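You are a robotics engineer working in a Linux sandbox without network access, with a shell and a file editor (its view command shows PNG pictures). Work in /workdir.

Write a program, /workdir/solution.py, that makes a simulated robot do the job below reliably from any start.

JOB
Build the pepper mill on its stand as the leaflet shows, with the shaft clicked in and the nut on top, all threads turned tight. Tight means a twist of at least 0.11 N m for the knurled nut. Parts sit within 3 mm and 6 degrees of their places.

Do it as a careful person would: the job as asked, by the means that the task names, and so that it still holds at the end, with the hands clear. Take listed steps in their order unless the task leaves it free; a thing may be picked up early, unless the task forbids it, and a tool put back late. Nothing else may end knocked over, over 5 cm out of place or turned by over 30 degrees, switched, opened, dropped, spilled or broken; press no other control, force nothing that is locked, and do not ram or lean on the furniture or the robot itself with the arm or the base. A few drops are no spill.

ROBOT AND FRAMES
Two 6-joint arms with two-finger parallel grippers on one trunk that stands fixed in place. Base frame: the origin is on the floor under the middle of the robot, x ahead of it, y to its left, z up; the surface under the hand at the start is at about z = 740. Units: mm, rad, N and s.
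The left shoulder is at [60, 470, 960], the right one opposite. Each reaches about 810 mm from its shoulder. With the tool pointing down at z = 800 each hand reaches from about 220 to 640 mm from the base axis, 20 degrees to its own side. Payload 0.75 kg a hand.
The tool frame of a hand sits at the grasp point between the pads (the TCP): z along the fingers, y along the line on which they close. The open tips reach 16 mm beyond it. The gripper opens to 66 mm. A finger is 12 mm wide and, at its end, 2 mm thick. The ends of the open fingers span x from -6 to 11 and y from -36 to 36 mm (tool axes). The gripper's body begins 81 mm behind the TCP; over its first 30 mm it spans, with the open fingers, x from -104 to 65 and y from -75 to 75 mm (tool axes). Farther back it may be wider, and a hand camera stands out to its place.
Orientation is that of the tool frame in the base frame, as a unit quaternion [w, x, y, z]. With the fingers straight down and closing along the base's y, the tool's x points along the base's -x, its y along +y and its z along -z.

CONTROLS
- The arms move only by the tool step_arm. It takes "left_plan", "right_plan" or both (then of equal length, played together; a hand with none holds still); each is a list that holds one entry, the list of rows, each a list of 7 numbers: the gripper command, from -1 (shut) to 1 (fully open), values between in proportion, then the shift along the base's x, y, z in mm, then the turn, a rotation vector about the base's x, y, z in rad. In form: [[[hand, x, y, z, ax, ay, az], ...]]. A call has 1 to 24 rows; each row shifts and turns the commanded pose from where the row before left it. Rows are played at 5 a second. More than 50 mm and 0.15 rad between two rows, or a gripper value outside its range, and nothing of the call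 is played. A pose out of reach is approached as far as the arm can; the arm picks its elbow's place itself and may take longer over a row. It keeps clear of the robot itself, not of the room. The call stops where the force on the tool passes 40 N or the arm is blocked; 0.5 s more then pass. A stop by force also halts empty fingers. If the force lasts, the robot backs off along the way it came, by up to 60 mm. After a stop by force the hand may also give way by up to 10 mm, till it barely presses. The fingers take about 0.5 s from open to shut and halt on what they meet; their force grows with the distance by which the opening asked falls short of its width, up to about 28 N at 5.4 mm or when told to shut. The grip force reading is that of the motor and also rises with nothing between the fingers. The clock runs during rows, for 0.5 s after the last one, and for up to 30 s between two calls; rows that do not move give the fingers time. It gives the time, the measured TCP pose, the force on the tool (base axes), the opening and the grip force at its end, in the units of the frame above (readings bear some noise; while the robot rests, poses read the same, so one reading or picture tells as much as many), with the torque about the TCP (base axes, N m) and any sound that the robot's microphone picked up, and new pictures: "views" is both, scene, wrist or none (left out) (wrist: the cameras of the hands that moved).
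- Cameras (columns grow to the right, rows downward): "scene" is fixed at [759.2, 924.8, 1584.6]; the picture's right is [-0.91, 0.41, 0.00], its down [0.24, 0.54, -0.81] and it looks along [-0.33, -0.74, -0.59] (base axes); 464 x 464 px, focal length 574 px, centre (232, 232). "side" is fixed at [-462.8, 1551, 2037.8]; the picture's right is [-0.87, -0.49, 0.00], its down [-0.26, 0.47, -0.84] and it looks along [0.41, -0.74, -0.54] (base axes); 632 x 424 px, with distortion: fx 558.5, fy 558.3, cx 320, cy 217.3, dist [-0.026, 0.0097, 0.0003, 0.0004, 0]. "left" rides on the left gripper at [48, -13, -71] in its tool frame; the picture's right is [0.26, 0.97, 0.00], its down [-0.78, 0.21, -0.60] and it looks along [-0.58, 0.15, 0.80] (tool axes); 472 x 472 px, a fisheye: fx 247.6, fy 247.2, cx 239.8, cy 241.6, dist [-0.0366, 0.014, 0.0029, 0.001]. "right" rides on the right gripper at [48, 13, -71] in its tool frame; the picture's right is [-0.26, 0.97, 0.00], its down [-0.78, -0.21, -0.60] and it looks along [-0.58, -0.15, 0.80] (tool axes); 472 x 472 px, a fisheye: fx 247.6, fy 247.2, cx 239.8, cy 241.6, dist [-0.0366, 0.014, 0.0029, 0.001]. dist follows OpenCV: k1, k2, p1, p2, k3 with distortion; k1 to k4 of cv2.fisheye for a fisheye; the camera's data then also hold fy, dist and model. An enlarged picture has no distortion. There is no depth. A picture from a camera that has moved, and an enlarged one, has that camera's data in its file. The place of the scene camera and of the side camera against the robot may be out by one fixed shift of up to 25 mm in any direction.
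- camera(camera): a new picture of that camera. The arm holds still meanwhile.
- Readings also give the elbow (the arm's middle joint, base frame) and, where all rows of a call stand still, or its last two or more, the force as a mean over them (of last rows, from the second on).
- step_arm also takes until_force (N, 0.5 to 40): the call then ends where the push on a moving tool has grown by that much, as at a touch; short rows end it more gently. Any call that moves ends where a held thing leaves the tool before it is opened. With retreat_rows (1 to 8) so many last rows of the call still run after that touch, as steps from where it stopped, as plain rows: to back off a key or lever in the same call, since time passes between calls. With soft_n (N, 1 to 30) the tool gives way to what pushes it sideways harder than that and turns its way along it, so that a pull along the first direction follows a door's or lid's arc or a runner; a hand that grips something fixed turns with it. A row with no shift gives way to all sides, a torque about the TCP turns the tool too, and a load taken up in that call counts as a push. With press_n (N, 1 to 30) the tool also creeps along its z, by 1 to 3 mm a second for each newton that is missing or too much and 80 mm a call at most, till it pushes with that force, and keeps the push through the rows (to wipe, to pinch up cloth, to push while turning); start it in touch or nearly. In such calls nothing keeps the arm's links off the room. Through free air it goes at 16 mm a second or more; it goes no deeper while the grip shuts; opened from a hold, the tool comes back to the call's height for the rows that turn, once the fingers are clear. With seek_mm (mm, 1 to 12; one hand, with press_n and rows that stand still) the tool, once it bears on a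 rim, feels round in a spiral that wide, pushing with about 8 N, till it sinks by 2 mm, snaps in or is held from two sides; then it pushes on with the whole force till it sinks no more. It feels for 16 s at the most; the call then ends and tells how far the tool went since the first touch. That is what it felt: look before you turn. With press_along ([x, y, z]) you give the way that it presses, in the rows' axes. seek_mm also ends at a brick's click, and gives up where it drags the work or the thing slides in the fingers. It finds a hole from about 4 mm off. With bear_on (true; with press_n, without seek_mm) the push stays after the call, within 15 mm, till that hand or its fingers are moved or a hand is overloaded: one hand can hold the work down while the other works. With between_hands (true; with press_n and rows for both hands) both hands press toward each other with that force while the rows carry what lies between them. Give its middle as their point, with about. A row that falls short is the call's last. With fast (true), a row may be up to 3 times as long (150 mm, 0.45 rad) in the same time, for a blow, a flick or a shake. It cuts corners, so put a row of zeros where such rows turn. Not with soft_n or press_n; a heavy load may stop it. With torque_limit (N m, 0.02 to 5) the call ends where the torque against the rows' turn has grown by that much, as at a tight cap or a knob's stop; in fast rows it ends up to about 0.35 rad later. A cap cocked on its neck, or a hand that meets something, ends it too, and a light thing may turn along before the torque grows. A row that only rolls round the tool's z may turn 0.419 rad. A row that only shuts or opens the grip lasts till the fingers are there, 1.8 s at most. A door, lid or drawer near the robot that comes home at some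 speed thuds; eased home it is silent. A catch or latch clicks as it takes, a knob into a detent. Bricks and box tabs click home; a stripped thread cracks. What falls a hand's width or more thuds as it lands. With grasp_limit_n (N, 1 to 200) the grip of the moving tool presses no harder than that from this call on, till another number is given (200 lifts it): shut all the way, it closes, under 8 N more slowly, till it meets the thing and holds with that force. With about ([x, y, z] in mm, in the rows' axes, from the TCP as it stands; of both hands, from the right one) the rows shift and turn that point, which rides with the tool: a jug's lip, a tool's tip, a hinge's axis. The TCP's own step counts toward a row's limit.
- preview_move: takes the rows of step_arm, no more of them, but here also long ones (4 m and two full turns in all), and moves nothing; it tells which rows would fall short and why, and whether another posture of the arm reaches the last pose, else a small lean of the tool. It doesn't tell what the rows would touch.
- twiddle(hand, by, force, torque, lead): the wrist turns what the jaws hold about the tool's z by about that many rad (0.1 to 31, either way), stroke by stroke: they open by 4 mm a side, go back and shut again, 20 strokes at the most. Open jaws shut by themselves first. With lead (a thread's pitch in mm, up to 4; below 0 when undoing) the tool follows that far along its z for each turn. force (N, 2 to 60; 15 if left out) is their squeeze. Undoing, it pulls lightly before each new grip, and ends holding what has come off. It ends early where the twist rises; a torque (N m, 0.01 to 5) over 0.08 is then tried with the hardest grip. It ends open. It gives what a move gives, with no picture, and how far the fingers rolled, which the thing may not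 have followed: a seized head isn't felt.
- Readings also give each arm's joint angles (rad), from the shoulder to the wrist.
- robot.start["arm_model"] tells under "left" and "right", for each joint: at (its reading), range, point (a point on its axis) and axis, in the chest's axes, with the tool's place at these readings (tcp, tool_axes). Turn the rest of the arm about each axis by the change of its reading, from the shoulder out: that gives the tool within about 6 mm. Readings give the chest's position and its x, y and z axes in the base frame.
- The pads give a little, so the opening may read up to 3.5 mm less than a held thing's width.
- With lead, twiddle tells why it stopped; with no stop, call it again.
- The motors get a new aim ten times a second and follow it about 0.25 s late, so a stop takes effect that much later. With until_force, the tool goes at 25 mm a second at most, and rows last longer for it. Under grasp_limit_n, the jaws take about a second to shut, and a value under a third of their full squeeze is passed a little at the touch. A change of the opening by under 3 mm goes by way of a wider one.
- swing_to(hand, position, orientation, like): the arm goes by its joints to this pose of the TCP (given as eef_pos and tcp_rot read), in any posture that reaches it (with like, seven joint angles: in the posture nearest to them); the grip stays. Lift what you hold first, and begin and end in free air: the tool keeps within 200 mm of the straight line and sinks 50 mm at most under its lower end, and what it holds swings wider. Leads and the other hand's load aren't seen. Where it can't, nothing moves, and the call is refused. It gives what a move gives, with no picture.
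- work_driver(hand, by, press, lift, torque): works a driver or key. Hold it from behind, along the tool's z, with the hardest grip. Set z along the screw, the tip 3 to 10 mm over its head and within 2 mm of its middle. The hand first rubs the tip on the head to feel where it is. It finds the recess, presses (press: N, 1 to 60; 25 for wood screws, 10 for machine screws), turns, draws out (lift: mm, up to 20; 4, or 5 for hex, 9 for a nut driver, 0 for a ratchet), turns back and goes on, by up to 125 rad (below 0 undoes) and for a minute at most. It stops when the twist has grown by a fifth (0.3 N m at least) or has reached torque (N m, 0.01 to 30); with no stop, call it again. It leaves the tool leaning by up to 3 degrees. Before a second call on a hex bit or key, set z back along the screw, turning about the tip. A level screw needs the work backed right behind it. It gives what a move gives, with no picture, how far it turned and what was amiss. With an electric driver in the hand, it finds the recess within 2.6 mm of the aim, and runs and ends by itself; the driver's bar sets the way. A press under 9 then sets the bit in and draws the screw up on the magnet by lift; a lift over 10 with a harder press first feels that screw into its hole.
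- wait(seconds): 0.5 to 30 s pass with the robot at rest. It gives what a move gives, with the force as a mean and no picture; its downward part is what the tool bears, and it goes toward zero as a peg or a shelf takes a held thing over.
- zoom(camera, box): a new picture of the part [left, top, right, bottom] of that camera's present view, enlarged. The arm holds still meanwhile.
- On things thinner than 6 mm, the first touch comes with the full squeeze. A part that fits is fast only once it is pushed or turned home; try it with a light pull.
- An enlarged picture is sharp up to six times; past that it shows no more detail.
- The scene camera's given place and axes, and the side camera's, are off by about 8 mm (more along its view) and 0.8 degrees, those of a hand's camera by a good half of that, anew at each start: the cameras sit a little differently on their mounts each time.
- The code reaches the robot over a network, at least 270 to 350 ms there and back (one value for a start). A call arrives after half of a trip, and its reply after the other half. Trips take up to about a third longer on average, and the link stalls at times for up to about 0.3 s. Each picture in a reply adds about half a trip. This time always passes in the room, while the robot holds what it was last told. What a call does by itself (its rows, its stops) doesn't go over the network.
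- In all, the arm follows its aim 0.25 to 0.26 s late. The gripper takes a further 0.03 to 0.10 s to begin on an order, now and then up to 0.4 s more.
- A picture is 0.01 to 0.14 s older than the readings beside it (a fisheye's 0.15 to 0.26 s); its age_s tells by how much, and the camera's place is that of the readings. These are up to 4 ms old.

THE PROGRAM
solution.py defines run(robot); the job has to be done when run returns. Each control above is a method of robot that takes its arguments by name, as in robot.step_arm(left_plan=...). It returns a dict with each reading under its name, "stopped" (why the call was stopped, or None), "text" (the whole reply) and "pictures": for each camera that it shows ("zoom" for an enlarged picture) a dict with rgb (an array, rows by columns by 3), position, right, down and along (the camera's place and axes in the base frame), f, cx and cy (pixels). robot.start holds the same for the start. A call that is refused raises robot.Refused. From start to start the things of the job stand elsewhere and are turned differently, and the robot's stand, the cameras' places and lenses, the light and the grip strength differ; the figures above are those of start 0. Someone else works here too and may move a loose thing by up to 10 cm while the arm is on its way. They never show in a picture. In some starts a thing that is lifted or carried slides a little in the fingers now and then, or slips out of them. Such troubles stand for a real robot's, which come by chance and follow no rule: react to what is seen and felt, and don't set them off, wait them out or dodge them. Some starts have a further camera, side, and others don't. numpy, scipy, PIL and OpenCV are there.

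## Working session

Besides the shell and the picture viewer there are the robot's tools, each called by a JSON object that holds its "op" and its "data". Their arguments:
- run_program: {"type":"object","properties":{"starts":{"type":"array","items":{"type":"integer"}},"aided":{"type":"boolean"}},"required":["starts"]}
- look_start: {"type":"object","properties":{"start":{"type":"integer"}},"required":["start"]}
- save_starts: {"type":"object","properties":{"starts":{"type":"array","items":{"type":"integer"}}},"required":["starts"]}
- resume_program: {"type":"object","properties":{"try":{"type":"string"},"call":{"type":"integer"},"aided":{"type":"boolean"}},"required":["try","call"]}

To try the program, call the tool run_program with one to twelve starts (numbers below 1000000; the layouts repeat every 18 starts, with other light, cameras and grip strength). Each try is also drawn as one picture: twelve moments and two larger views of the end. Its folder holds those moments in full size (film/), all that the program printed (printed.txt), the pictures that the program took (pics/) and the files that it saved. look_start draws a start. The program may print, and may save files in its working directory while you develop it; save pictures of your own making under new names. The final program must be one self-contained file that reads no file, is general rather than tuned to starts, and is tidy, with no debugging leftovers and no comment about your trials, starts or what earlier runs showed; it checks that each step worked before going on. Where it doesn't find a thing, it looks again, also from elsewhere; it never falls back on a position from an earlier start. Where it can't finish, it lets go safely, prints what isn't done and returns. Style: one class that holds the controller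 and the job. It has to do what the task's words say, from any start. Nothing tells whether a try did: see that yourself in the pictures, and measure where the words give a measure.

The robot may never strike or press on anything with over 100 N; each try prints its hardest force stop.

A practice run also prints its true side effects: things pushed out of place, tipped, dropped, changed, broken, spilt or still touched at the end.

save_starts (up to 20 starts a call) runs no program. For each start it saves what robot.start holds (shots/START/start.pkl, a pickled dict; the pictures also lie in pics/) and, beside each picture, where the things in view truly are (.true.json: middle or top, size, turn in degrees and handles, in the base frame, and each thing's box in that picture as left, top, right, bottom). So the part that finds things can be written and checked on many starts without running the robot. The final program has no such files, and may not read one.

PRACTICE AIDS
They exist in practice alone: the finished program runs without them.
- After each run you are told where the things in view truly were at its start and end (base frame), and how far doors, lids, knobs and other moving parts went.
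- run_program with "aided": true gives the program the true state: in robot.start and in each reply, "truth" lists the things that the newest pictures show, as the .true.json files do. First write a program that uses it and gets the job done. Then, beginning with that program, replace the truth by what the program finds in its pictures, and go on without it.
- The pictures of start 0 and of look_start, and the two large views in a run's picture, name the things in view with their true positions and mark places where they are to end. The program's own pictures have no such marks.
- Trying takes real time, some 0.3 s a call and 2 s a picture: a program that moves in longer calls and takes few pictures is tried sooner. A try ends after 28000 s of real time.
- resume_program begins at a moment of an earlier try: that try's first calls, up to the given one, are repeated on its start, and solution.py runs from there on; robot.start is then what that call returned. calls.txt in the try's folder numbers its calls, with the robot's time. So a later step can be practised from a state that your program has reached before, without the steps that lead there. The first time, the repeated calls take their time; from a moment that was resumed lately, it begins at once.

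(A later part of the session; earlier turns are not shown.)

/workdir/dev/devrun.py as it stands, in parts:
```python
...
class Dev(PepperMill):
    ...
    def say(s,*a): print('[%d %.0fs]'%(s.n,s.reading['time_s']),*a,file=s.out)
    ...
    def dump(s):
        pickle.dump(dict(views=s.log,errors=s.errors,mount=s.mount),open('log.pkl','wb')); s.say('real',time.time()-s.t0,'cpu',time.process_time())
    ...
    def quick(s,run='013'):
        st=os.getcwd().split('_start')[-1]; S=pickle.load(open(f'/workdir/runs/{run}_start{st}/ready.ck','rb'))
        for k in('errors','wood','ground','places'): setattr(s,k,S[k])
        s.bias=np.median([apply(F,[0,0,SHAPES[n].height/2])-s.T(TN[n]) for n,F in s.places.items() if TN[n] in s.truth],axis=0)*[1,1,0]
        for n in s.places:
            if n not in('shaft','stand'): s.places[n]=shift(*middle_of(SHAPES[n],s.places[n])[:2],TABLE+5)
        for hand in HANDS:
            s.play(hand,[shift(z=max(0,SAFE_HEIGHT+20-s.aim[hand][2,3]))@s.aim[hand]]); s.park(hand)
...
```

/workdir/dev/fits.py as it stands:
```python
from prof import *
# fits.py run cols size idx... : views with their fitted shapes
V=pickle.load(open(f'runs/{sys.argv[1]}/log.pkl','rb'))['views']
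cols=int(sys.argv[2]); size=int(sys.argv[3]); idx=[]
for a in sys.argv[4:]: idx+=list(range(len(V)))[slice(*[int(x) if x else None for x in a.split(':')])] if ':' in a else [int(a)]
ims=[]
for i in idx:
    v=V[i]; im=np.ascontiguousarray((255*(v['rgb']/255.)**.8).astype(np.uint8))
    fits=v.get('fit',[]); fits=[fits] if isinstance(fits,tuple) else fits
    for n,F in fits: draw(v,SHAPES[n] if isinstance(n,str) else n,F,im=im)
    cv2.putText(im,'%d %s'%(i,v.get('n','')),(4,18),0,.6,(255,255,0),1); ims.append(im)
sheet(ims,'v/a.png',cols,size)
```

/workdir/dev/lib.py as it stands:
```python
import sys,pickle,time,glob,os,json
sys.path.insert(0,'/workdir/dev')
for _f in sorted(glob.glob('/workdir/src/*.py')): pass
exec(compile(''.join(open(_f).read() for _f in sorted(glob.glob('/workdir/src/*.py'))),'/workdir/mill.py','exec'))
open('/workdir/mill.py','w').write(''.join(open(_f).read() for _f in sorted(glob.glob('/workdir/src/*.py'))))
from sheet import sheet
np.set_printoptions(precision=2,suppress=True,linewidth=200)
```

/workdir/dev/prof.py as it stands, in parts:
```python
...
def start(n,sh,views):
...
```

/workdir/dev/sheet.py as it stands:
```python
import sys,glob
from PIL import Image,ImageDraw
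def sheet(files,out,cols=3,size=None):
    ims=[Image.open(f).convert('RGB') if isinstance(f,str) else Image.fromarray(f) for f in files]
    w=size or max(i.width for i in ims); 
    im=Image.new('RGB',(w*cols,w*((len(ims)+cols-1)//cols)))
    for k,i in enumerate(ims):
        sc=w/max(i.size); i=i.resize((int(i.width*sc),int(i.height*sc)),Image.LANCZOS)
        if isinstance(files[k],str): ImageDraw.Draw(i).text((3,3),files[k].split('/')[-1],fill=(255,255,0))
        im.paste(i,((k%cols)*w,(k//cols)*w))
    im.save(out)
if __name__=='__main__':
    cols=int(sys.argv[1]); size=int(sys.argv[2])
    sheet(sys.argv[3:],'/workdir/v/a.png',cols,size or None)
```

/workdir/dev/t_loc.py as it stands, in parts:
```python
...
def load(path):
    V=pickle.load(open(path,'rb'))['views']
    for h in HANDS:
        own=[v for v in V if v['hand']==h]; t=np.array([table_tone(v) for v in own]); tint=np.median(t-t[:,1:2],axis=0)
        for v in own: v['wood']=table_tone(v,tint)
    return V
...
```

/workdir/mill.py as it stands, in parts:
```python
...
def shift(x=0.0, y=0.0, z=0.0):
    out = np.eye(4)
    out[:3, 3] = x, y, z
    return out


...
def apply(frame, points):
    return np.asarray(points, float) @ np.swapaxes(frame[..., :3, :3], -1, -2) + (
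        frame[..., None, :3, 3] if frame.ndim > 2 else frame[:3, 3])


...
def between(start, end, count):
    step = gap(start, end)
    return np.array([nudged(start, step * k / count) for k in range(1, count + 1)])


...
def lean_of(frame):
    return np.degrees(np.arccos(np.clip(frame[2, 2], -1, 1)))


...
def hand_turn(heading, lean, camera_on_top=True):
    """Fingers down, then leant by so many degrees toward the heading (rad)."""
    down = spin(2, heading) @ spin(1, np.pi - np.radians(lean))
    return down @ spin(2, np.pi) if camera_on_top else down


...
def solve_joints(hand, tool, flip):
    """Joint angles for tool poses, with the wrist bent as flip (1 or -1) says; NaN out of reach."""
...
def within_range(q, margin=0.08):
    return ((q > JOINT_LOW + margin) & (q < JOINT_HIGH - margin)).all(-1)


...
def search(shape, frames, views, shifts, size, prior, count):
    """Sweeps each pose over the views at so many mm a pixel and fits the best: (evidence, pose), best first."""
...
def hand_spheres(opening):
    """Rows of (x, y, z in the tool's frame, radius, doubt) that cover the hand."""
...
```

```bash
cd /workdir && cat runs/017_start9/log.txt | cut -c1-220; echo;  cat runs/017_start16/log.txt | cut -c1-220; rm -f v/a.png; python3 dev/fits.py 017_start9 4 400 0:
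```

```text
[17 24s] ===== shaft e[ 2.7 -2.8 -0.6] lean 0.5/0 score 0.42
[17 24s] plan 3.2 right [-6.32 -0.   77.5 ] lean 54
[21 32s] pick shaft moved [-0.21  0.15 -0.05 -0.01 -0.01  0.11] 0.4137996511256441
[27 41s] at grip right [ 583.8 -363.   816.8] [ 0.6  0.1 -0.   0.  -0.   0. ] F [8.4, 3.9, -5.5] M [-0.1, -0.05, -0.19] o 30.0 0.1
[28 42s] shut right [ 583.1 -363.5  816.9] [-0.1 -0.4  0.1  0.   0.2 -0.2] F [3.5, 1.6, -0.3] M [-0.14, -0.09, 0.0] o 4.3 28.0
[29 44s] lifted right [ 582.2 -363.7  857.8]  F [0.2, -1.4, -6.8] M [0.16, 0.02, 0.22] o 4.3 27.6
[30 44s] in hand shaft [ 0.  0.  0. -0. -0. -0.] 0.00 0.00
[30 44s] CHECKPOINT held_shaft
[33 48s] in hand shaft [ 0.  0.  0.  0.  0. -0.] 0.00 0.00
[36 51s] sight [ 0.27 -0.74 -1.12 -0.   -0.    0.06] 0.65 0.10
[37 53s] step_arm ["right hand out of reach, approached as far as the arm can: row 2 (row 2: the arm would meet the robot's body; short by 6.0 mm and 0.0 rad)"]
[38 56s] step_arm ["right hand out of reach, approached as far as the arm can: row 9 (row 9: the arm would meet the robot's body; short by 12.0 mm and 0.0 rad)"]
[39 58s] STOPPED step_arm stopped in row 5 (right hand): the held thing left the tool; the commanded pose is now the measured one
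[39 58s] step_arm ['stopped in row 5 (right hand): the held thing left the tool; the commanded pose is now the measured one']
[45 91s] lower 3 shaft [-155.   -43.5   34.    -0.8    0.2    1.1] F [-1.5, -5.8, 3.0] o 0.0 true [-158.  -70.  -30.] tilt 13 yaw -88.0
[47 99s] stirred shaft [-155.3  -43.6   46.1    0.4   -0.9    0.6] F [-2.1, 9.4, -3.2] o 0.0 true [-172.  -74.  -38.] tilt 22 yaw -86.0
[49 106s] stirred shaft [-155.1  -43.7   46.1    0.4   -0.5    0.6] F [-2.6, 8.6, -2.9] o 0.0 true [-173.  -73.  -40.] tilt 24 yaw -89.0
[51 114s] stirred shaft [-155.7  -43.9   44.9    0.3   -0.5    0.7] F [-2.2, 8.6, -5.0] o 0.0 true [-174.  -73.  -41.] tilt 26 yaw -88.0
[55 135s] press shaft [-182.9  -48.    35.3   -0.3   -0.1    1.3] F [-0.1, -5.0, 4.4] o 0.0 true [-170.  -74.  -38.] tilt 22 yaw -79.0
[60 160s] press shaft [-218.2  -56.1   36.    -0.1   -0.2    1.6] F [-0.6, 0.0, 3.3] o 0.0 true [-174.  -75.  -40.] tilt 24 yaw -78.0
[66 189s] press shaft [-225.6  -60.6   32.6   -0.4   -0.2    1.8] F [-2.1, 2.4, 1.1] o 0.0 true [-174.  -75.  -40.] tilt 24 yaw -78.0
[69 194s] step_arm ['right hand out of reach, approached as far as the arm can: row 5 (row 5: joint 5 at its end (1 is at the shoulder); short by 17.0 mm and 0.0 rad)']
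[70 194s] left [('stand', [356.0, -65.0, 751.0], 0), ('shaft', [182.0, -140.0, 822.0], 24)]
[70 194s] CHECKPOINT put_shaft
[72 197s] REFUSED swing_to it found no way there; nothing moved [ -92. -102.  910.] [ 2.17  0.67  0.    1.29 -0.45  1.89 -0.49] [-0.04 -0.39  1.83  0.    1.7  -0.04] [ 2.73  0.81  0.98 -0.42  2.19 -0.5 ]
[72 197s] Traceback (most recent call last):
  File "solution.py", line 10, in run
    d.cheat(n); s=d.inspect(n); d.say('=====',d.err(n),'score %.2f'%s)
                  ~~~~~~~~~^^^
  File "/workdir/mill.py", line 1495, in inspect
    views = self.close_views(spot, shape.radius + (25 if name != "stand" else 0), hands)
  File "/workdir/mill.py", line 1482, in close_views
    self.travel(hand, tool)
    ~~~~~~~~~~~^^^^^^^^^^^^
  File "/workdir/mill.py", line 1438, in travel
    if self.swing(hand, q):
       ~~~~~~~~~~^^^^^^^^^
  File "/workdir/mill.py", line 1251, in swing
    reply = self.call("swing_to", hand=hand, position=aim[:3, 3].tolist(),
                      orientation=np.roll(Rotation.from_matrix(aim[:3, :3]).as_quat(), 1).tolist(),
                      like=np.insert(leg, 2, 0).tolist())
  File "/workdir/dev/devrun.py", line 9, in call
    try: r=super().call(control,**kw); s.n+=1
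           ~~~~~~~~~~~~^^^^^^^^^^^^^^
  File "/workdir/mill.py", line 1161, in call
    reply = getattr(self.robot, control)(**arguments)
           ~~~~~~~~~~~~^^
Refused: it found no way there; nothing moved

[72 197s] real 241.3840525150299 cpu 4.689850236

[19 27s] ===== shaft e[ 0.7  1.7 -1.5] lean 1.0/0 score 0.38
[19 27s] plan 2.6 right [-0.   -6.32 49.5 ] lean 54
[21 31s] pick shaft moved [-0.51 -0.17 -0.61  0.02  0.    0.13] 0.43199180264778325
[26 39s] at grip right [ 316.5 -488.5  796.8] [-0.6  0.2 -0.6  0.1  0.   0. ] F [5.4, -3.1, -4.7] M [0.04, -0.01, -0.07] o 30.1 0.1
[27 41s] shut right [ 316.2 -488.5  796.9] [-0.9  0.3 -0.5  0.1  0.   0. ] F [3.3, -1.6, 0.7] M [-0.04, -0.07, -0.05] o 4.2 33.0
[28 42s] lifted right [ 314.7 -488.1  838.9]  F [7.1, -3.0, -8.2] M [-0.24, -0.2, -0.12] o 4.2 33.4
[29 42s] in hand shaft [-7.99  0.6   0.12 -2.15  3.2   2.72] 0.62 0.08
[29 42s] CHECKPOINT held_shaft
[34 50s] REFUSED swing_to it found no way there; nothing moved [300.  60. 845.] [ 1.44  0.9   0.    1.2  -1.15  1.19 -1.19] [-0.04 -0.39  1.82  0.    1.7  -0.04] [ 0.94  0.7   1.42 -0.7   1.34 -0.71]
[34 50s] Traceback (most recent call last):
  File "solution.py", line 17, in run
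    d.set_shaft() if n=='shaft' else d.thread(n)
    ~~~~~~~~~~~^^
  File "/workdir/mill.py", line 1641, in set_shaft
    self.sight(shift(z=30) @ self.seats("shaft")[way], SHAPES["stand"], "stand", 22, 16)
    ~~~~~~~~~~^^^^^^^^^^^^^^^^^^^^^^^^^^^^^^^^^^^^^^^^^^^^^^^^^^^^^^^^^^^^^^^^^^^^^^^^^^
  File "/workdir/mill.py", line 1592, in sight
    self.travel(hand, tool)
    ~~~~~~~~~~~^^^^^^^^^^^^
  File "/workdir/mill.py", line 1438, in travel
    if self.swing(hand, q):
       ~~~~~~~~~~^^^^^^^^^
  File "/workdir/mill.py", line 1251, in swing
    reply = self.call("swing_to", hand=hand, position=aim[:3, 3].tolist(),
                      orientation=np.roll(Rotation.from_matrix(aim[:3, :3]).as_quat(), 1).tolist(),
                      like=np.insert(leg, 2, 0).tolist())
  File "/workdir/dev/devrun.py", line 9, in call
    try: r=super().call(control,**kw); s.n+=1
           ~~~~~~~~~~~~^^^^^^^^^^^^^^
  File "/workdir/mill.py", line 1161, in call
    reply = getattr(self.robot, control)(**arguments)
           ~~~~~~~~~~~~^^
Refused: it found no way there; nothing moved

[34 50s] real 81.93935370445251 cpu 4.194135052
```

View /workdir/v/a.png

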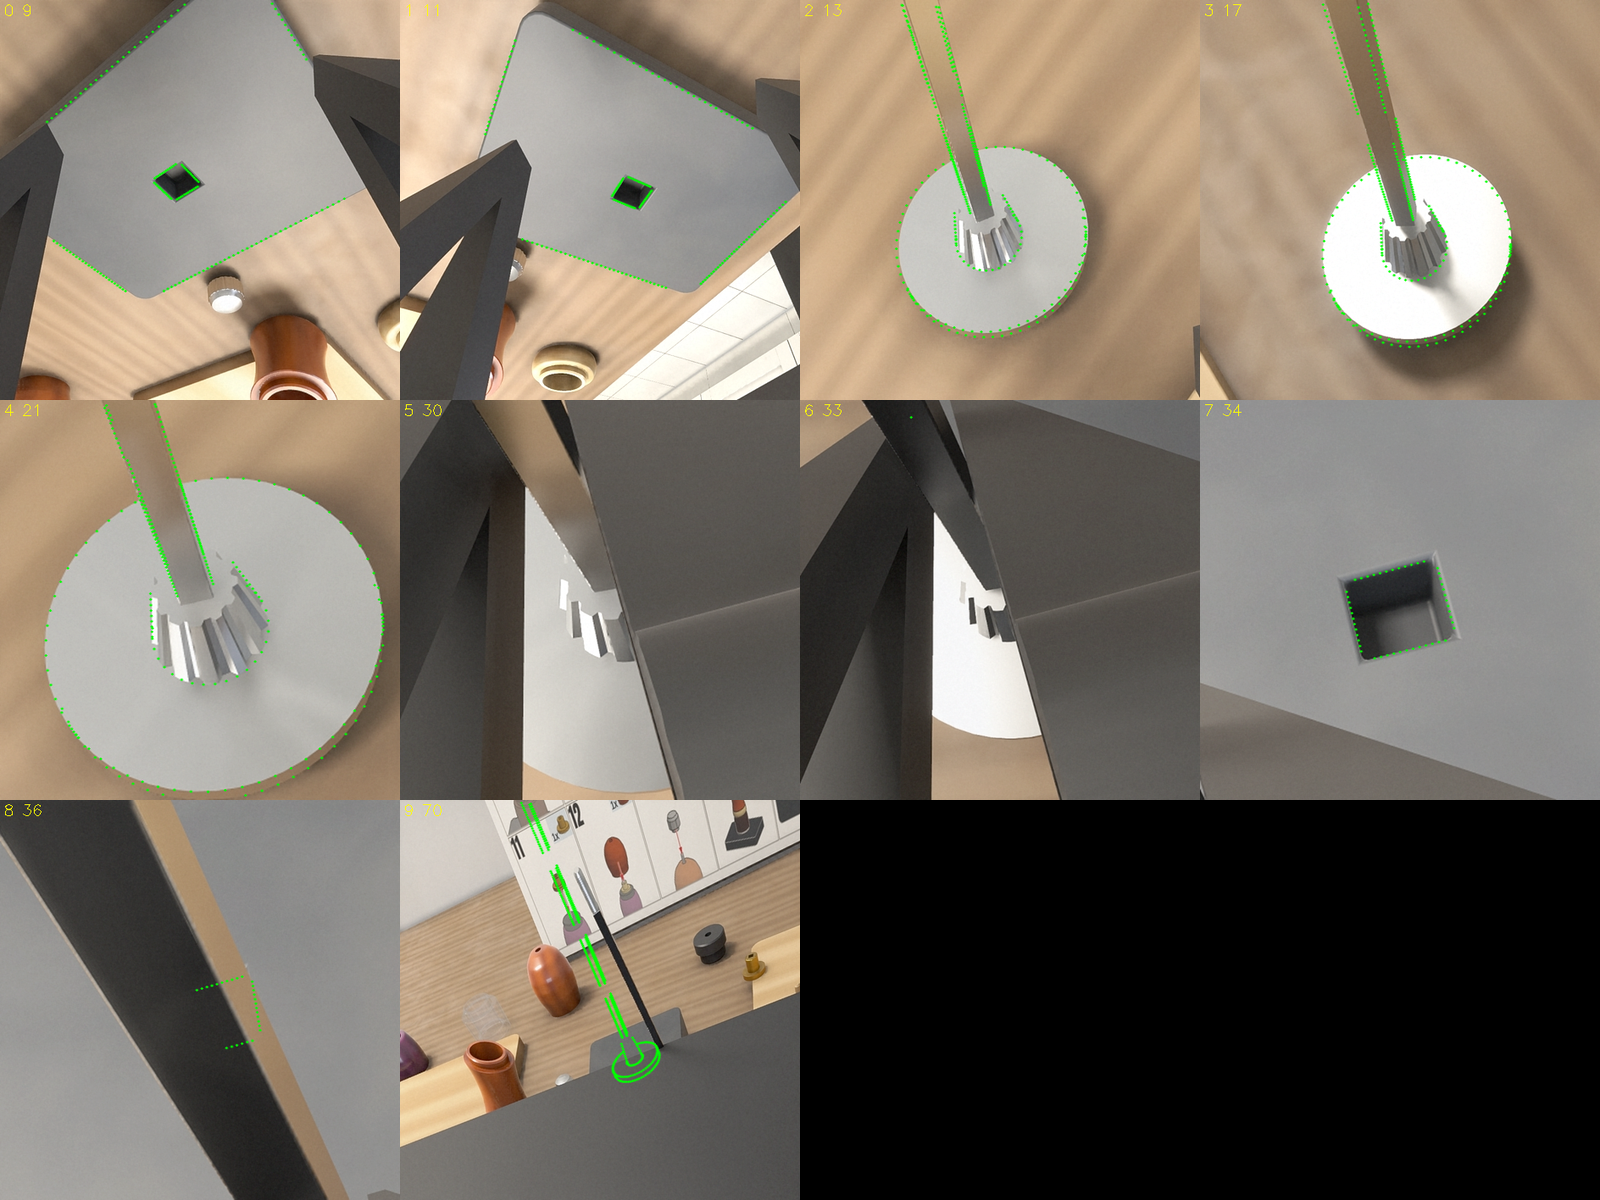

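View /workdir/runs/017_start9/film.png

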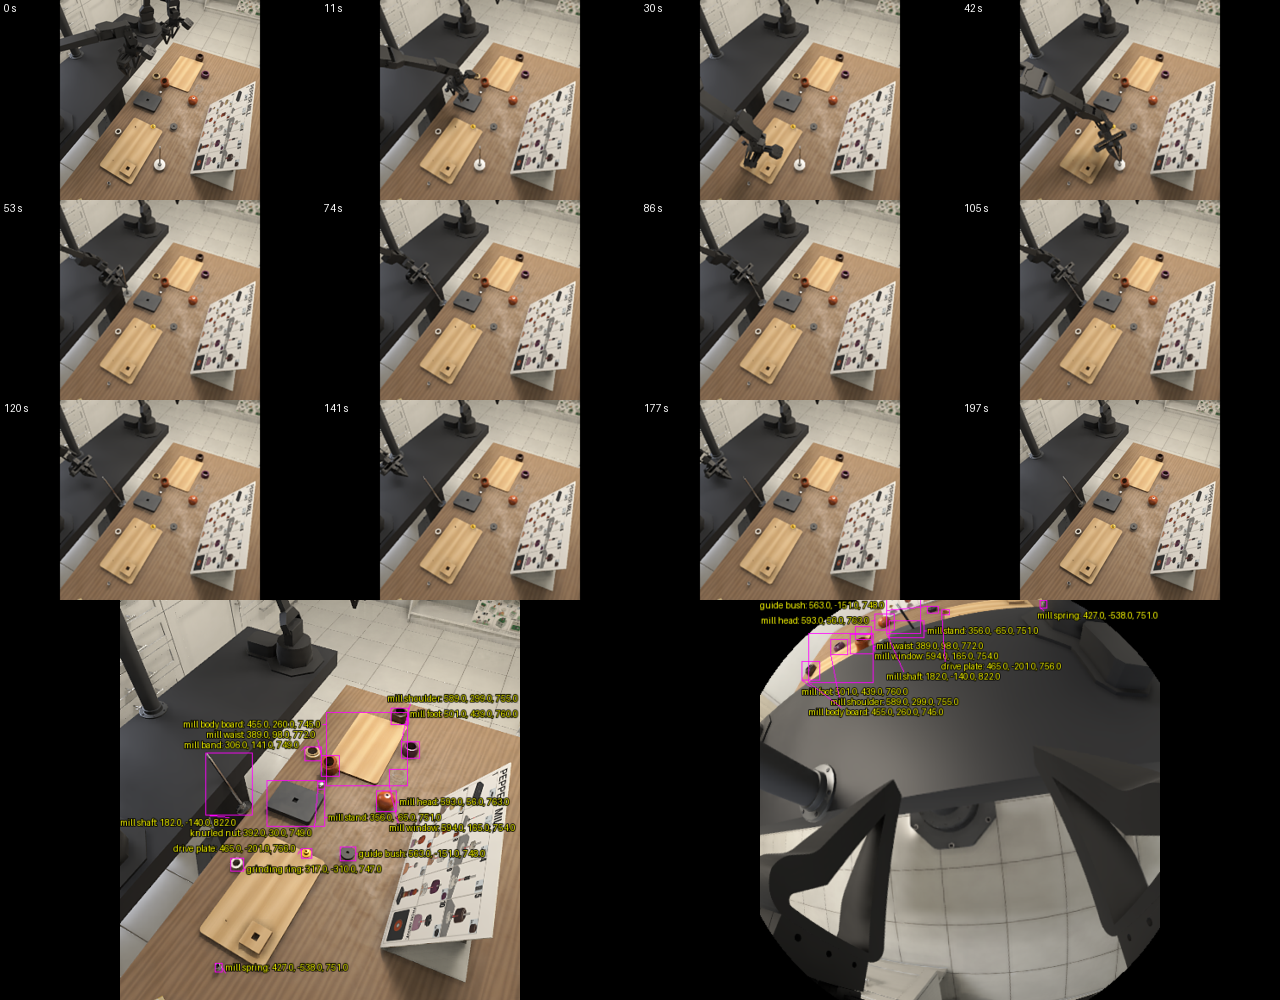

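```bash
cd /workdir && python3 - <<'E'
import pickle
S=pickle.load(open('shots/9/start.pkl','rb'))
print(S.keys()); print(S['arm_model']); print(S['text'][:1500])
E
sed -n 30,42p runs/017_start9/calls.txt
```

```text
dict_keys(['stopped', 'text', 'time_s', 'left_eef_pos', 'left_tcp_rot', 'left_force', 'left_torque', 'left_opening', 'left_grip_force', 'left_joint angles', 'left_elbow', 'right_eef_pos', 'right_tcp_rot', 'right_force', 'right_torque', 'right_opening', 'right_grip_force', 'right_joint angles', 'right_elbow', 'chest position', 'chest axes', 'pictures', 'arm_model'])
{'left': {'at': [0.71489, 0.16354, 0.0, 1.52646, 0.00052, 1.46293, 0.71314], 'range': [[-3.05433, 3.05433], [-1.81514, 1.22173], [0.0, 0.0], [0.03491, 3.10669], [-3.05433, 3.05433], [-1.8326, 2.19911], [-3.05433, 3.05433]], 'point': [[60.0, 470.0, -48.0], [60.0, 470.0, 0.0], [60.0, 470.0, 0.0], [141.3, 399.5, 286.3], [291.2, 269.3, 262.5], [366.2, 204.2, 250.6], [365.3, 204.9, 145.9]], 'axis': [[0.0, 0.0, -1.0], [0.6556, 0.7551, 0.0], [0.0, 0.0, 0.0], [0.6556, 0.7551, 0.0], [-0.7498, 0.6509, 0.1189], [0.6556, 0.7551, -0.0005], [0.0088, -0.007, 0.9999]], 'slides': [False, False, False, False, False, False, False], 'tcp': [364.5, 205.6, 50.9], 'tool_axes': [[-1.0, 0.001, 0.008], [0.0011, 1.0, 0.007], [-0.008, 0.007, -0.9999]]}, 'right': {'at': [0.89745, 0.24923, 0.0, 1.29818, 0.0007, 1.60727, 0.89588], 'range': [[-3.05433, 3.05433], [-1.81514, 1.22173], [0.0, 0.0], [0.03491, 3.10669], [-3.05433, 3.05433], [-1.8326, 2.19911], [-3.05433, 3.05433]], 'point': [[60.0, -470.0, -48.1], [60.0, -470.0, 0.0], [60.0, -470.0, 0.0], [142.1, -367.0, 276.0], [266.8, -210.7, 280.7], [329.1, -132.6, 283.0], [328.2, -133.6, 178.3]], 'axis': [[0.0, 0.0, 1.0], [-0.7818, 0.6236, 0.0], [0.0, 0.0, 0.0], [-0.7818, 0.6236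, 0.0], [0.6234, 0.7816, 0.0233], [-0.7818, 0.6235, 0.0007], [-0.0087, -0.0098, -0.9999]], 'slides': [False, False, False, False, False, False, False], 'tcp': [327.5, -134.5, 83.3], 'tool_axes': [[-1.0, -0.0008, 0.0079], [-0.0009, 1.0, -0.0098], [-0.0079, -0.0098, -0.9999]]}}
time_s: 0.0
left_eef_pos: [364.5, 205.6, 1010.9]
left_tcp_rot: [-0.004, 0.001, 1.0, 0.004]
left_force: [-0.4, -0.2, 0.3]
left_torque: [0.02, 0.03, -0.01]
left_opening: 66.0
left_grip_force: 0.1
left_joint angles: [0.716, 0.164, 0.0, 1.527, 0.0, 1.463, 0.714]
left_elbow: [141.1, 399.0, 1246.1]
right_eef_pos: [327.5, -134.8, 1043.4]
right_tcp_rot: [-0.004, 0.0, 1.0, -0.005]
right_force: [-0.1, 0.3, 1.0]
right_torque: [0.0, -0.02, 0.01]
right_opening: 66.0
right_grip_force: 0.1
right_joint angles: [0.897, 0.25, 0.0, 1.299, 0.0, 1.607, 0.895]
right_elbow: [142.2, -367.0, 1236.0]
chest position: [0.0, 0.1, 960.1]
chest axes: [[1.0, 0.0, 0.0], [0.0, 1.0, 0.0], [0.0, 0.0, 1.0]]
30 44.5 s zoom
31 46.3 s swing_to
32 47.9 s swing_to
33 48.2 s zoom
34 48.7 s zoom
35 51.1 s step_arm
36 51.4 s zoom
37 53.0 s step_arm
38 55.7 s step_arm
39 57.5 s step_arm
40 63.1 s step_arm
41 68.8 s step_arm
42 74.4 s step_arm
```

```bash
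cd /workdir && cat > solution.py <<'E'
import sys; sys.path.insert(0,'/workdir/dev')
from devrun import *
import traceback
def run(robot):
    d=Dev(robot); out=[]
    try:
        d.quick(); rng=np.random.default_rng(0)
        for k in range(260):
            h=HANDS[k%5>0]
            while 1:
                G=hand_turn(rng.uniform(-1.2,2.0)*SIDE[h],rng.choice([0,20,42,42,54,70,90]),rng.random()<.85); G[:3,3]=[480,-SIDE[h]*rng.uniform(-120,420),rng.uniform(760,900) if k%4 else rng.uniform(900,1150)]
                q=solve_joints(h,G,1)
                if within_range(q) and q[4]>.3: break
            A=G.copy(); A[2,3]=max(A[2,3],1000)
            rows=[[1,*gap(a,b).tolist()] for a,b in((d.aim[h],A),(A,G),(G,shift(-420)@G))]
            r=robot.preview_move(**{h+'_plan':[rows]}); out.append((h,G,r['text']))
            if k<4: d.say(r)
    except Exception: d.say(traceback.format_exc())
    finally: pickle.dump(out,open('probe.pkl','wb')); d.dump()
E
```

```text
(no output)
```

{"op": "run_program", "data": {"starts": [9], "aided": true}}

```text
start 9: the program ran to its end; ended at 90 s after 266 calls; force stops 0; side effects: none; picture: runs/018_start9/film.png
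truly, at the start (base frame, mm): mill stand middle [356.0, -65.0, 751.0], turned -178.0 degrees; grinding ring middle [317.0, -310.0, 747.0], turned 126.0 degrees; mill spring middle [427.0, -538.0, 751.0], turned 179.0 degrees; mill foot middle [501.0, 439.0, 760.0], turned -165.0 degrees; mill band middle [306.0, 141.0, 749.0], turned 5.0 degrees; mill waist middle [389.0, 98.0, 772.0], turned 144.0 degrees; mill window middle [594.0, 165.0, 754.0], turned 160.0 degrees; mill shoulder middle [589.0, 299.0, 755.0], turned 78.0 degrees; guide bush middle [563.0, -151.0, 748.0], turned -64.0 degrees; drive plate middle [465.0, -201.0, 756.0], turned 174.0 degrees; mill head middle [593.0, 56.0, 763.0], turned -134.0 degrees; mill shaft middle [587.0, -365.0, 850.0], turned -128.0 degrees; knurled nut middle [392.0, 30.0, 749.0], turned -152.0 degrees; mill body board middle [455.0, 260.0, 745.0], turned -90.0 degrees; mill works board middle [430.0, -347.0, 751.0], turned -92.0 degrees
truly, at the end (base frame, mm): mill stand middle [356.0, -65.0, 751.0], turned -178.0 degrees; grinding ring middle [317.0, -310.0, 747.0], turned 126.0 degrees; mill spring middle [427.0, -538.0, 751.0], turned 179.0 degrees; mill foot middle [501.0, 439.0, 760.0], turned -165.0 degrees; mill band middle [306.0, 141.0, 749.0], turned 5.0 degrees; mill waist middle [389.0, 98.0, 772.0], turned 144.0 degrees; mill window middle [594.0, 165.0, 754.0], turned 160.0 degrees; mill shoulder middle [589.0, 299.0, 755.0], turned 78.0 degrees; guide bush middle [563.0, -151.0, 748.0], turned -64.0 degrees; drive plate middle [465.0, -201.0, 756.0], turned 174.0 degrees; mill head middle [593.0, 56.0, 763.0], turned -134.0 degrees; mill shaft middle [587.0, -365.0, 850.0], turned -128.0 degrees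; knurled nut middle [392.0, 30.0, 749.0], turned -152.0 degrees; mill works board middle [430.0, -347.0, 751.0], turned -92.0 degrees; checked napkin middle [411.0, -732.0, 755.0], its own corners [[436.0, -699.0, 741.0], [472.0, -825.0, 741.0], [437.0, -689.0, 749.0], [352.0, -637.0, 741.0]], 31% lying open; mill body board middle [455.0, 260.0, 745.0], turned -90.0 degrees
```

```bash
cd /workdir && cut -c1-700 runs/018_start9/log.txt; python3 - <<'E'
import pickle,re,collections
P=pickle.load(open('runs/018_start9/probe.pkl','rb'))
c=collections.Counter(re.sub(r'[-\d.]+','N',t)[:260] for _,_,t in P)
for k,v in c.most_common(8): print(v,k)
E
```

```text
[6 8s] {'stopped': None, 'text': 'every row is in reach', 'every row is in reach': '', 'truth': [{'name': 'mill stand', 'centre': [356.0, -65.0, 751.0], 'size': [140.0, 110.0, 22.0], 'yaw': -178.0, 'tilt': 0, 'foot_top_z': [740.0, 762.0]}, {'name': 'grinding ring', 'centre': [317.0, -310.0, 747.0], 'size': [32.0, 32.0, 14.0], 'yaw': 126.0, 'tilt': 0, 'foot_top_z': [740.0, 754.0]}, {'name': 'mill spring', 'centre': [427.0, -538.0, 751.0], 'size': [12.0, 12.0, 22.0], 'yaw': 179.0, 'tilt': 0, 'foot_top_z': [740.0, 762.0]}, {'name': 'mill foot', 'centre': [501.0, 439.0, 760.0], 'size': [56.0, 56.0, 41.0], 'yaw': -165.0, 'tilt': 0, 'foot_top_z': [740.0, 781.0]}, {'name': 'mill band', 'centre': [3
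[6 8s] {'stopped': None, 'text': "right hand would fall short: row 3 (row 3: the arm would meet the robot's body; short by 183.0 mm and 0.0 rad; no clear posture reaches the last pose from here)", 'right hand would fall short': "row 3 (row 3: the arm would meet the robot's body; short by 183.0 mm and 0.0 rad; no clear posture reaches the last pose from here)", 'truth': [{'name': 'mill stand', 'centre': [356.0, -65.0, 751.0], 'size': [140.0, 110.0, 22.0], 'yaw': -178.0, 'tilt': 0, 'foot_top_z': [740.0, 762.0]}, {'name': 'grinding ring', 'centre': [317.0, -310.0, 747.0], 'size': [32.0, 32.0, 14.0], 'yaw': 126.0, 'tilt': 0, 'foot_top_z': [740.0, 754.0]}, {'name': 'mill spring', 'centre': [427.0
[6 8s] {'stopped': None, 'text': "right hand would fall short: row 3 (row 3: the arm would meet the robot's body; short by 211.0 mm and 0.0 rad; no clear posture reaches the last pose from here)", 'right hand would fall short': "row 3 (row 3: the arm would meet the robot's body; short by 211.0 mm and 0.0 rad; no clear posture reaches the last pose from here)", 'truth': [{'name': 'mill stand', 'centre': [356.0, -65.0, 751.0], 'size': [140.0, 110.0, 22.0], 'yaw': -178.0, 'tilt': 0, 'foot_top_z': [740.0, 762.0]}, {'name': 'grinding ring', 'centre': [317.0, -310.0, 747.0], 'size': [32.0, 32.0, 14.0], 'yaw': 126.0, 'tilt': 0, 'foot_top_z': [740.0, 754.0]}, {'name': 'mill spring', 'centre': [427.0
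[6 8s] {'stopped': None, 'text': 'right hand would fall short: row 3 (row 3: joint 6 at its end (1 is at the shoulder); short by 317.0 mm and 0.017 rad; another posture of the arm reaches the last pose)', 'right hand would fall short': 'row 3 (row 3: joint 6 at its end (1 is at the shoulder); short by 317.0 mm and 0.017 rad; another posture of the arm reaches the last pose)', 'truth': [{'name': 'mill stand', 'centre': [356.0, -65.0, 751.0], 'size': [140.0, 110.0, 22.0], 'yaw': -178.0, 'tilt': 0, 'foot_top_z': [740.0, 762.0]}, {'name': 'grinding ring', 'centre': [317.0, -310.0, 747.0], 'size': [32.0, 32.0, 14.0], 'yaw': 126.0, 'tilt': 0, 'foot_top_z': [740.0, 754.0]}, {'name': 'mill spring', 
[6 8s] real 168.82937169075012 cpu 1.004112461
94 right hand would fall short: row N (row N: the arm would meet the robot's body; short by N mm and N rad; no clear posture reaches the last pose from here)
48 every row is in reach
20 right hand would fall short: row N (row N: joint N at its end (N is at the shoulder); short by N mm and N rad; another posture of the arm reaches the last pose)
17 left hand would fall short: row N (row N: the arm would meet the robot's body; short by N mm and N rad; no clear posture reaches the last pose from here)
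15 right hand would fall short: row N (row N: the arm would meet the robot's body; short by N mm and N rad; no clear posture reaches the last pose from here; it does with the tool turned by [N, N, N] rad about the base axes)
11 right hand would fall short: row N, N, N (row N: joint N at its end (N is at the shoulder); short by N mm and N rad; no clear posture reaches the last pose from here)
9 right hand would fall short: row N, N, N (row N: joint N at its end (N is at the shoulder); short by N mm and N rad; another posture of the arm reaches the last pose)
6 right hand would fall short: row N (row N: joint N at its end (N is at the shoulder); short by N mm and N rad; no clear posture reaches the last pose from here)
```

```bash
cd /workdir && cat > dev/t_body.py <<'E'
from lib import *
import re
from scipy.optimize import least_squares
P=pickle.load(open('runs/018_start9/probe.pkl','rb'))
hit=[];free=[]
for h,G,t in P:
    m=re.search(r"short: row 3 \(row 3: ([^;]*); short by ([\d.]+)",t)
    if m: 
        E=shift(-420+float(m[2]))@G
        (hit if 'body' in m[1] else free).append((h,E,G))
    elif 'every' in t: free.append((h,shift(-420)@G,G))
print(len(hit),len(free))
S=hand_spheres(66)
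def room(h,T,x0,z0,px,pr):
    p=apply(T,S[:,:3]); d=np.stack([p[:,0]-x0,p[:,2]-z0],1)
    deck=np.linalg.norm(np.maximum(d,0),axis=1)+np.minimum(d.max(1),0)-S[:,3]
    pole=np.hypot(p[:,0]-px,p[:,1])-pr-S[:,3]
    return deck.min(),pole.min(),S[deck.argmin(),:3]
r=least_squares(lambda x:[min(room(h,E,*x)[:2]) for h,E,G in hit],[180,850,-50,50],loss='soft_l1',f_scale=4); print(r.x)
rows=[]
for h,E,G in hit:
    a,b,s=room(h,E,*r.x); rows.append((min(a,b),a,b,*E[:3,3],180-lean_of(E),np.degrees(np.arctan2(E[1,2],E[0,2])),*s))
rows=np.array(sorted(rows)); print(np.percentile(rows[:,0],[0,5,25,50,75,95,100])); print(rows[-16:].round(0))
print('free',np.sort([min(min(room(h,T,*r.x)[:2]) for T in between(G,E,30)) for h,E,G in free])[:12])
E
python3 dev/t_body.py
```

```text
131 91
[174.35 862.27 -50.    50.  ]
[-26.38 -20.77  -6.93   0.44   4.45  17.36 102.06]
[[   7.    7.  146.  343.  -76.  818.   54.  -10. -111.   22. -117.]
 [   8.    8.  354.  229. -332.  762.   54.  111.   14.  -60.  -95.]
 [   9.    9.  276.  147. -313.  889.   20.   82.   -6.  -34.   16.]
 [  10.   10.  321.  233. -345.  866.   42.   36.   19.   48.  -19.]
 [  11.   11.  293.  205. -379.  867.   20.  -14.  -11.   44.   -7.]
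 [  11.   11.  370.  199. -368.  885.   70.  114.   -6.  -34.   16.]
 [  12.   12.  376.  242.  380.  865.   42.  -54.   22.  -51.  -31.]
 [  13.   13.  295.  111. -346.  893.   20.  105.   -6.   34.   16.]
 [  14.   14.  285.  229. -260.  875.   42.   68.  -11.  -44.   -7.]
 [  21.   21.  337.  202.  335.  895.   70. -102.   -6.   34.   16.]
 [  26.   26.  341.  274. -328.  999.   90.   42. -111.  -22. -117.]
 [  35.   35.  313.  153. -353.  915.   20.   76.   -6.  -34.   16.]
 [  57.   57.  229.  110.  375.  937.   20.   35.   -6.   34.   16.]
 [  67.   67.  322.  131. -374.  947.   20.   73.   -6.   34.   16.]
 [  78.   78.  335.  152. -363.  957.   42.   98.   -6.  -34.   16.]
 [ 102.  102.  297.  155. -331.  981.   42.   61.   -6.  -34.   16.]]
free [-85.74 -61.32 -36.3  -35.3  -32.26 -28.44 -25.26 -24.16 -23.58 -19.96 -18.87 -18.58]
```

```bash
cd /workdir && cat >> dev/t_body.py <<'E'
print('----')
def room2(h,T,x0,z0,R,zt,S=S):
    p=apply(T,S[:,:3]); d=np.stack([p[:,0]-x0,p[:,2]-z0],1)
    deck=np.linalg.norm(np.maximum(d,0),axis=1)+np.minimum(d.max(1),0)-S[:,3]
    d=np.stack([np.hypot(p[:,0]-60,np.abs(p[:,1])-470)-R,p[:,2]-zt],1)
    ped=np.linalg.norm(np.maximum(d,0),axis=1)+np.minimum(d.max(1),0)-S[:,3]
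    return deck.min(),ped.min(),S[deck.argmin(),:3]
mid=[(h,E) for h,E,G in hit if abs(E[1,3])<280]
r=least_squares(lambda x:[room2(h,E,*x,0,0)[0] for h,E in mid],[180,850],loss='soft_l1',f_scale=4); print(r.x,len(mid))
rows=np.array(sorted((room2(h,E,*r.x,0,0)[0],*E[:3,3],180-lean_of(E),np.degrees(np.arctan2(E[1,2],E[0,2]))*SIDE[h],np.sign(E[2,0]),*room2(h,E,*r.x,0,0)[2]) for h,E in mid))
print(rows[::2].round(0))
E
python3 dev/t_body.py | sed -n '/----/,$p'
```

```text
----
[178.27 838.27] 56
[[ -17.  392. -194.  819.   90.  -19.    1.    0.    0. -200.]
 [ -14.  350. -187.  833.   90.  -44.    1.    0.    0. -200.]
 [ -10.  284.  -94.  788.   90.   68.    1.    0.    0. -200.]
 [  -7.  170. -128.  866.   90.  114.   -1.   54.   28.  -66.]
 [  -5.  245. -242.  860.   90.   89.    1.  -12.  -60.  -95.]
 [  -4.  413.  -62.  815.   90.  -10.    1.    0.    0. -200.]
 [  -4.  285.  -73.  840.   70.   20.   -1.   50.   28.  -96.]
 [  -3.  333. -148.  821.   70.    1.    1.    0.    0. -165.]
 [  -2.  212. -272.  839.   42.  -51.    1.   -9.   42.    2.]
 [  -1.  255.  -69.  784.   20.   29.   -1.   54.   28.  -66.]
 [  -1.  235. -186.  764.   20.  114.    1.   29.  -60.  -62.]
 [  -0.  251. -208.  764.   42.   92.    1.  -12.  -60.  -95.]
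 [   0.  251.   13.  849.   90.   92.    1.  -12.  -60.  -95.]
 [   0.  221. -246.  800.   54.  114.    1.   12.  -38.   16.]
 [   0.  309.  164.  803.   54.  -44.    1. -111.  -22. -117.]
 [   1.  226. -152.  813.    0.   44.   -1.   19.   48.  -19.]
 [   1.  173.   78.  888.   70.  103.    1. -104.   22.  -96.]
 [   1.  265.  -18.  770.   42.   82.    1.  -12.  -60.  -95.]
 [   1.  256.  -87.  783.   42.   88.    1.  -12.  -60.  -95.]
 [   1.  340. -148.  794.   54.  -14.    1. -111.   22. -117.]
 [   2.  227. -240.  886.   70.   80.    1. -111.  -22. -117.]
 [   2.  253.   26.  814.   42.   71.    1. -111.  -22. -117.]
 [   2.  233. -261.  823.   54.   94.    1.  -17.  -56.  -46.]
 [   3.  217.  -77.  920.   90.   83.    1. -111.  -22. -117.]
 [   4.  236. -235.  811.   20.   83.    1.  -15.  -51.  -31.]
 [   5.  331. -249.  872.   70.  -18.    1. -111.   22. -117.]
 [   6.  242. -247.  791.    0.  -68.    1.  -17.   56.  -46.]
 [  25.  260. -276.  891.   54.   46.    1. -104.  -22.  -96.]]
```

```bash
cd /workdir && cat >> dev/t_body.py <<'E'
print('====')
oth=[(h,E) for h,E,G in hit if room2(h,E,178,838,0,0)[0]>7]
r=least_squares(lambda x:[room2(h,E,178,838,*x)[1] for h,E in oth],[110,950],loss='soft_l1',f_scale=4); print(r.x,len(oth))
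rows=np.array(sorted((room2(h,E,178,838,*r.x)[1],*E[:3,3],180-lean_of(E),np.degrees(np.arctan2(E[1,2],E[0,2]))*SIDE[h],np.sign(E[2,0])) for h,E in oth))
print(rows[:,0].round(0)); print(rows[-8:].round(0))
print('free',np.sort([min(min(room2(h,T,178,838,*r.x)[:2]) for T in between(G,E,30)) for h,E,G in free])[:12])
E
python3 dev/t_body.py | sed -n '/====/,$p'
```

```text
====
[105.03 942.87] 23
[-23. -17. -14. -14. -12. -10.  -7.  -4.  -3.  -2.  -1.  -0.  -0.   1.   7.   7.   7.   9.   9.  10.  14.  16.  40.]
[[   7.  152. -363.  957.   42.   98.    1.]
 [   7.  153. -353.  915.   20.   76.    1.]
 [   9.  313. -416.  889.   54.   37.    1.]
 [   9.  162. -374.  865.    0.   58.    1.]
 [  10.  274. -328.  999.   90.   42.    1.]
 [  14.  260. -276.  891.   54.   46.    1.]
 [  16.  221. -405.  885.   90.  107.    1.]
 [  40.  155. -331.  981.   42.   61.    1.]]
free [-4.38 -4.17 -2.59 -1.5  -1.26 -0.99 -0.88  0.05  0.11  0.11  0.7   2.67]
```

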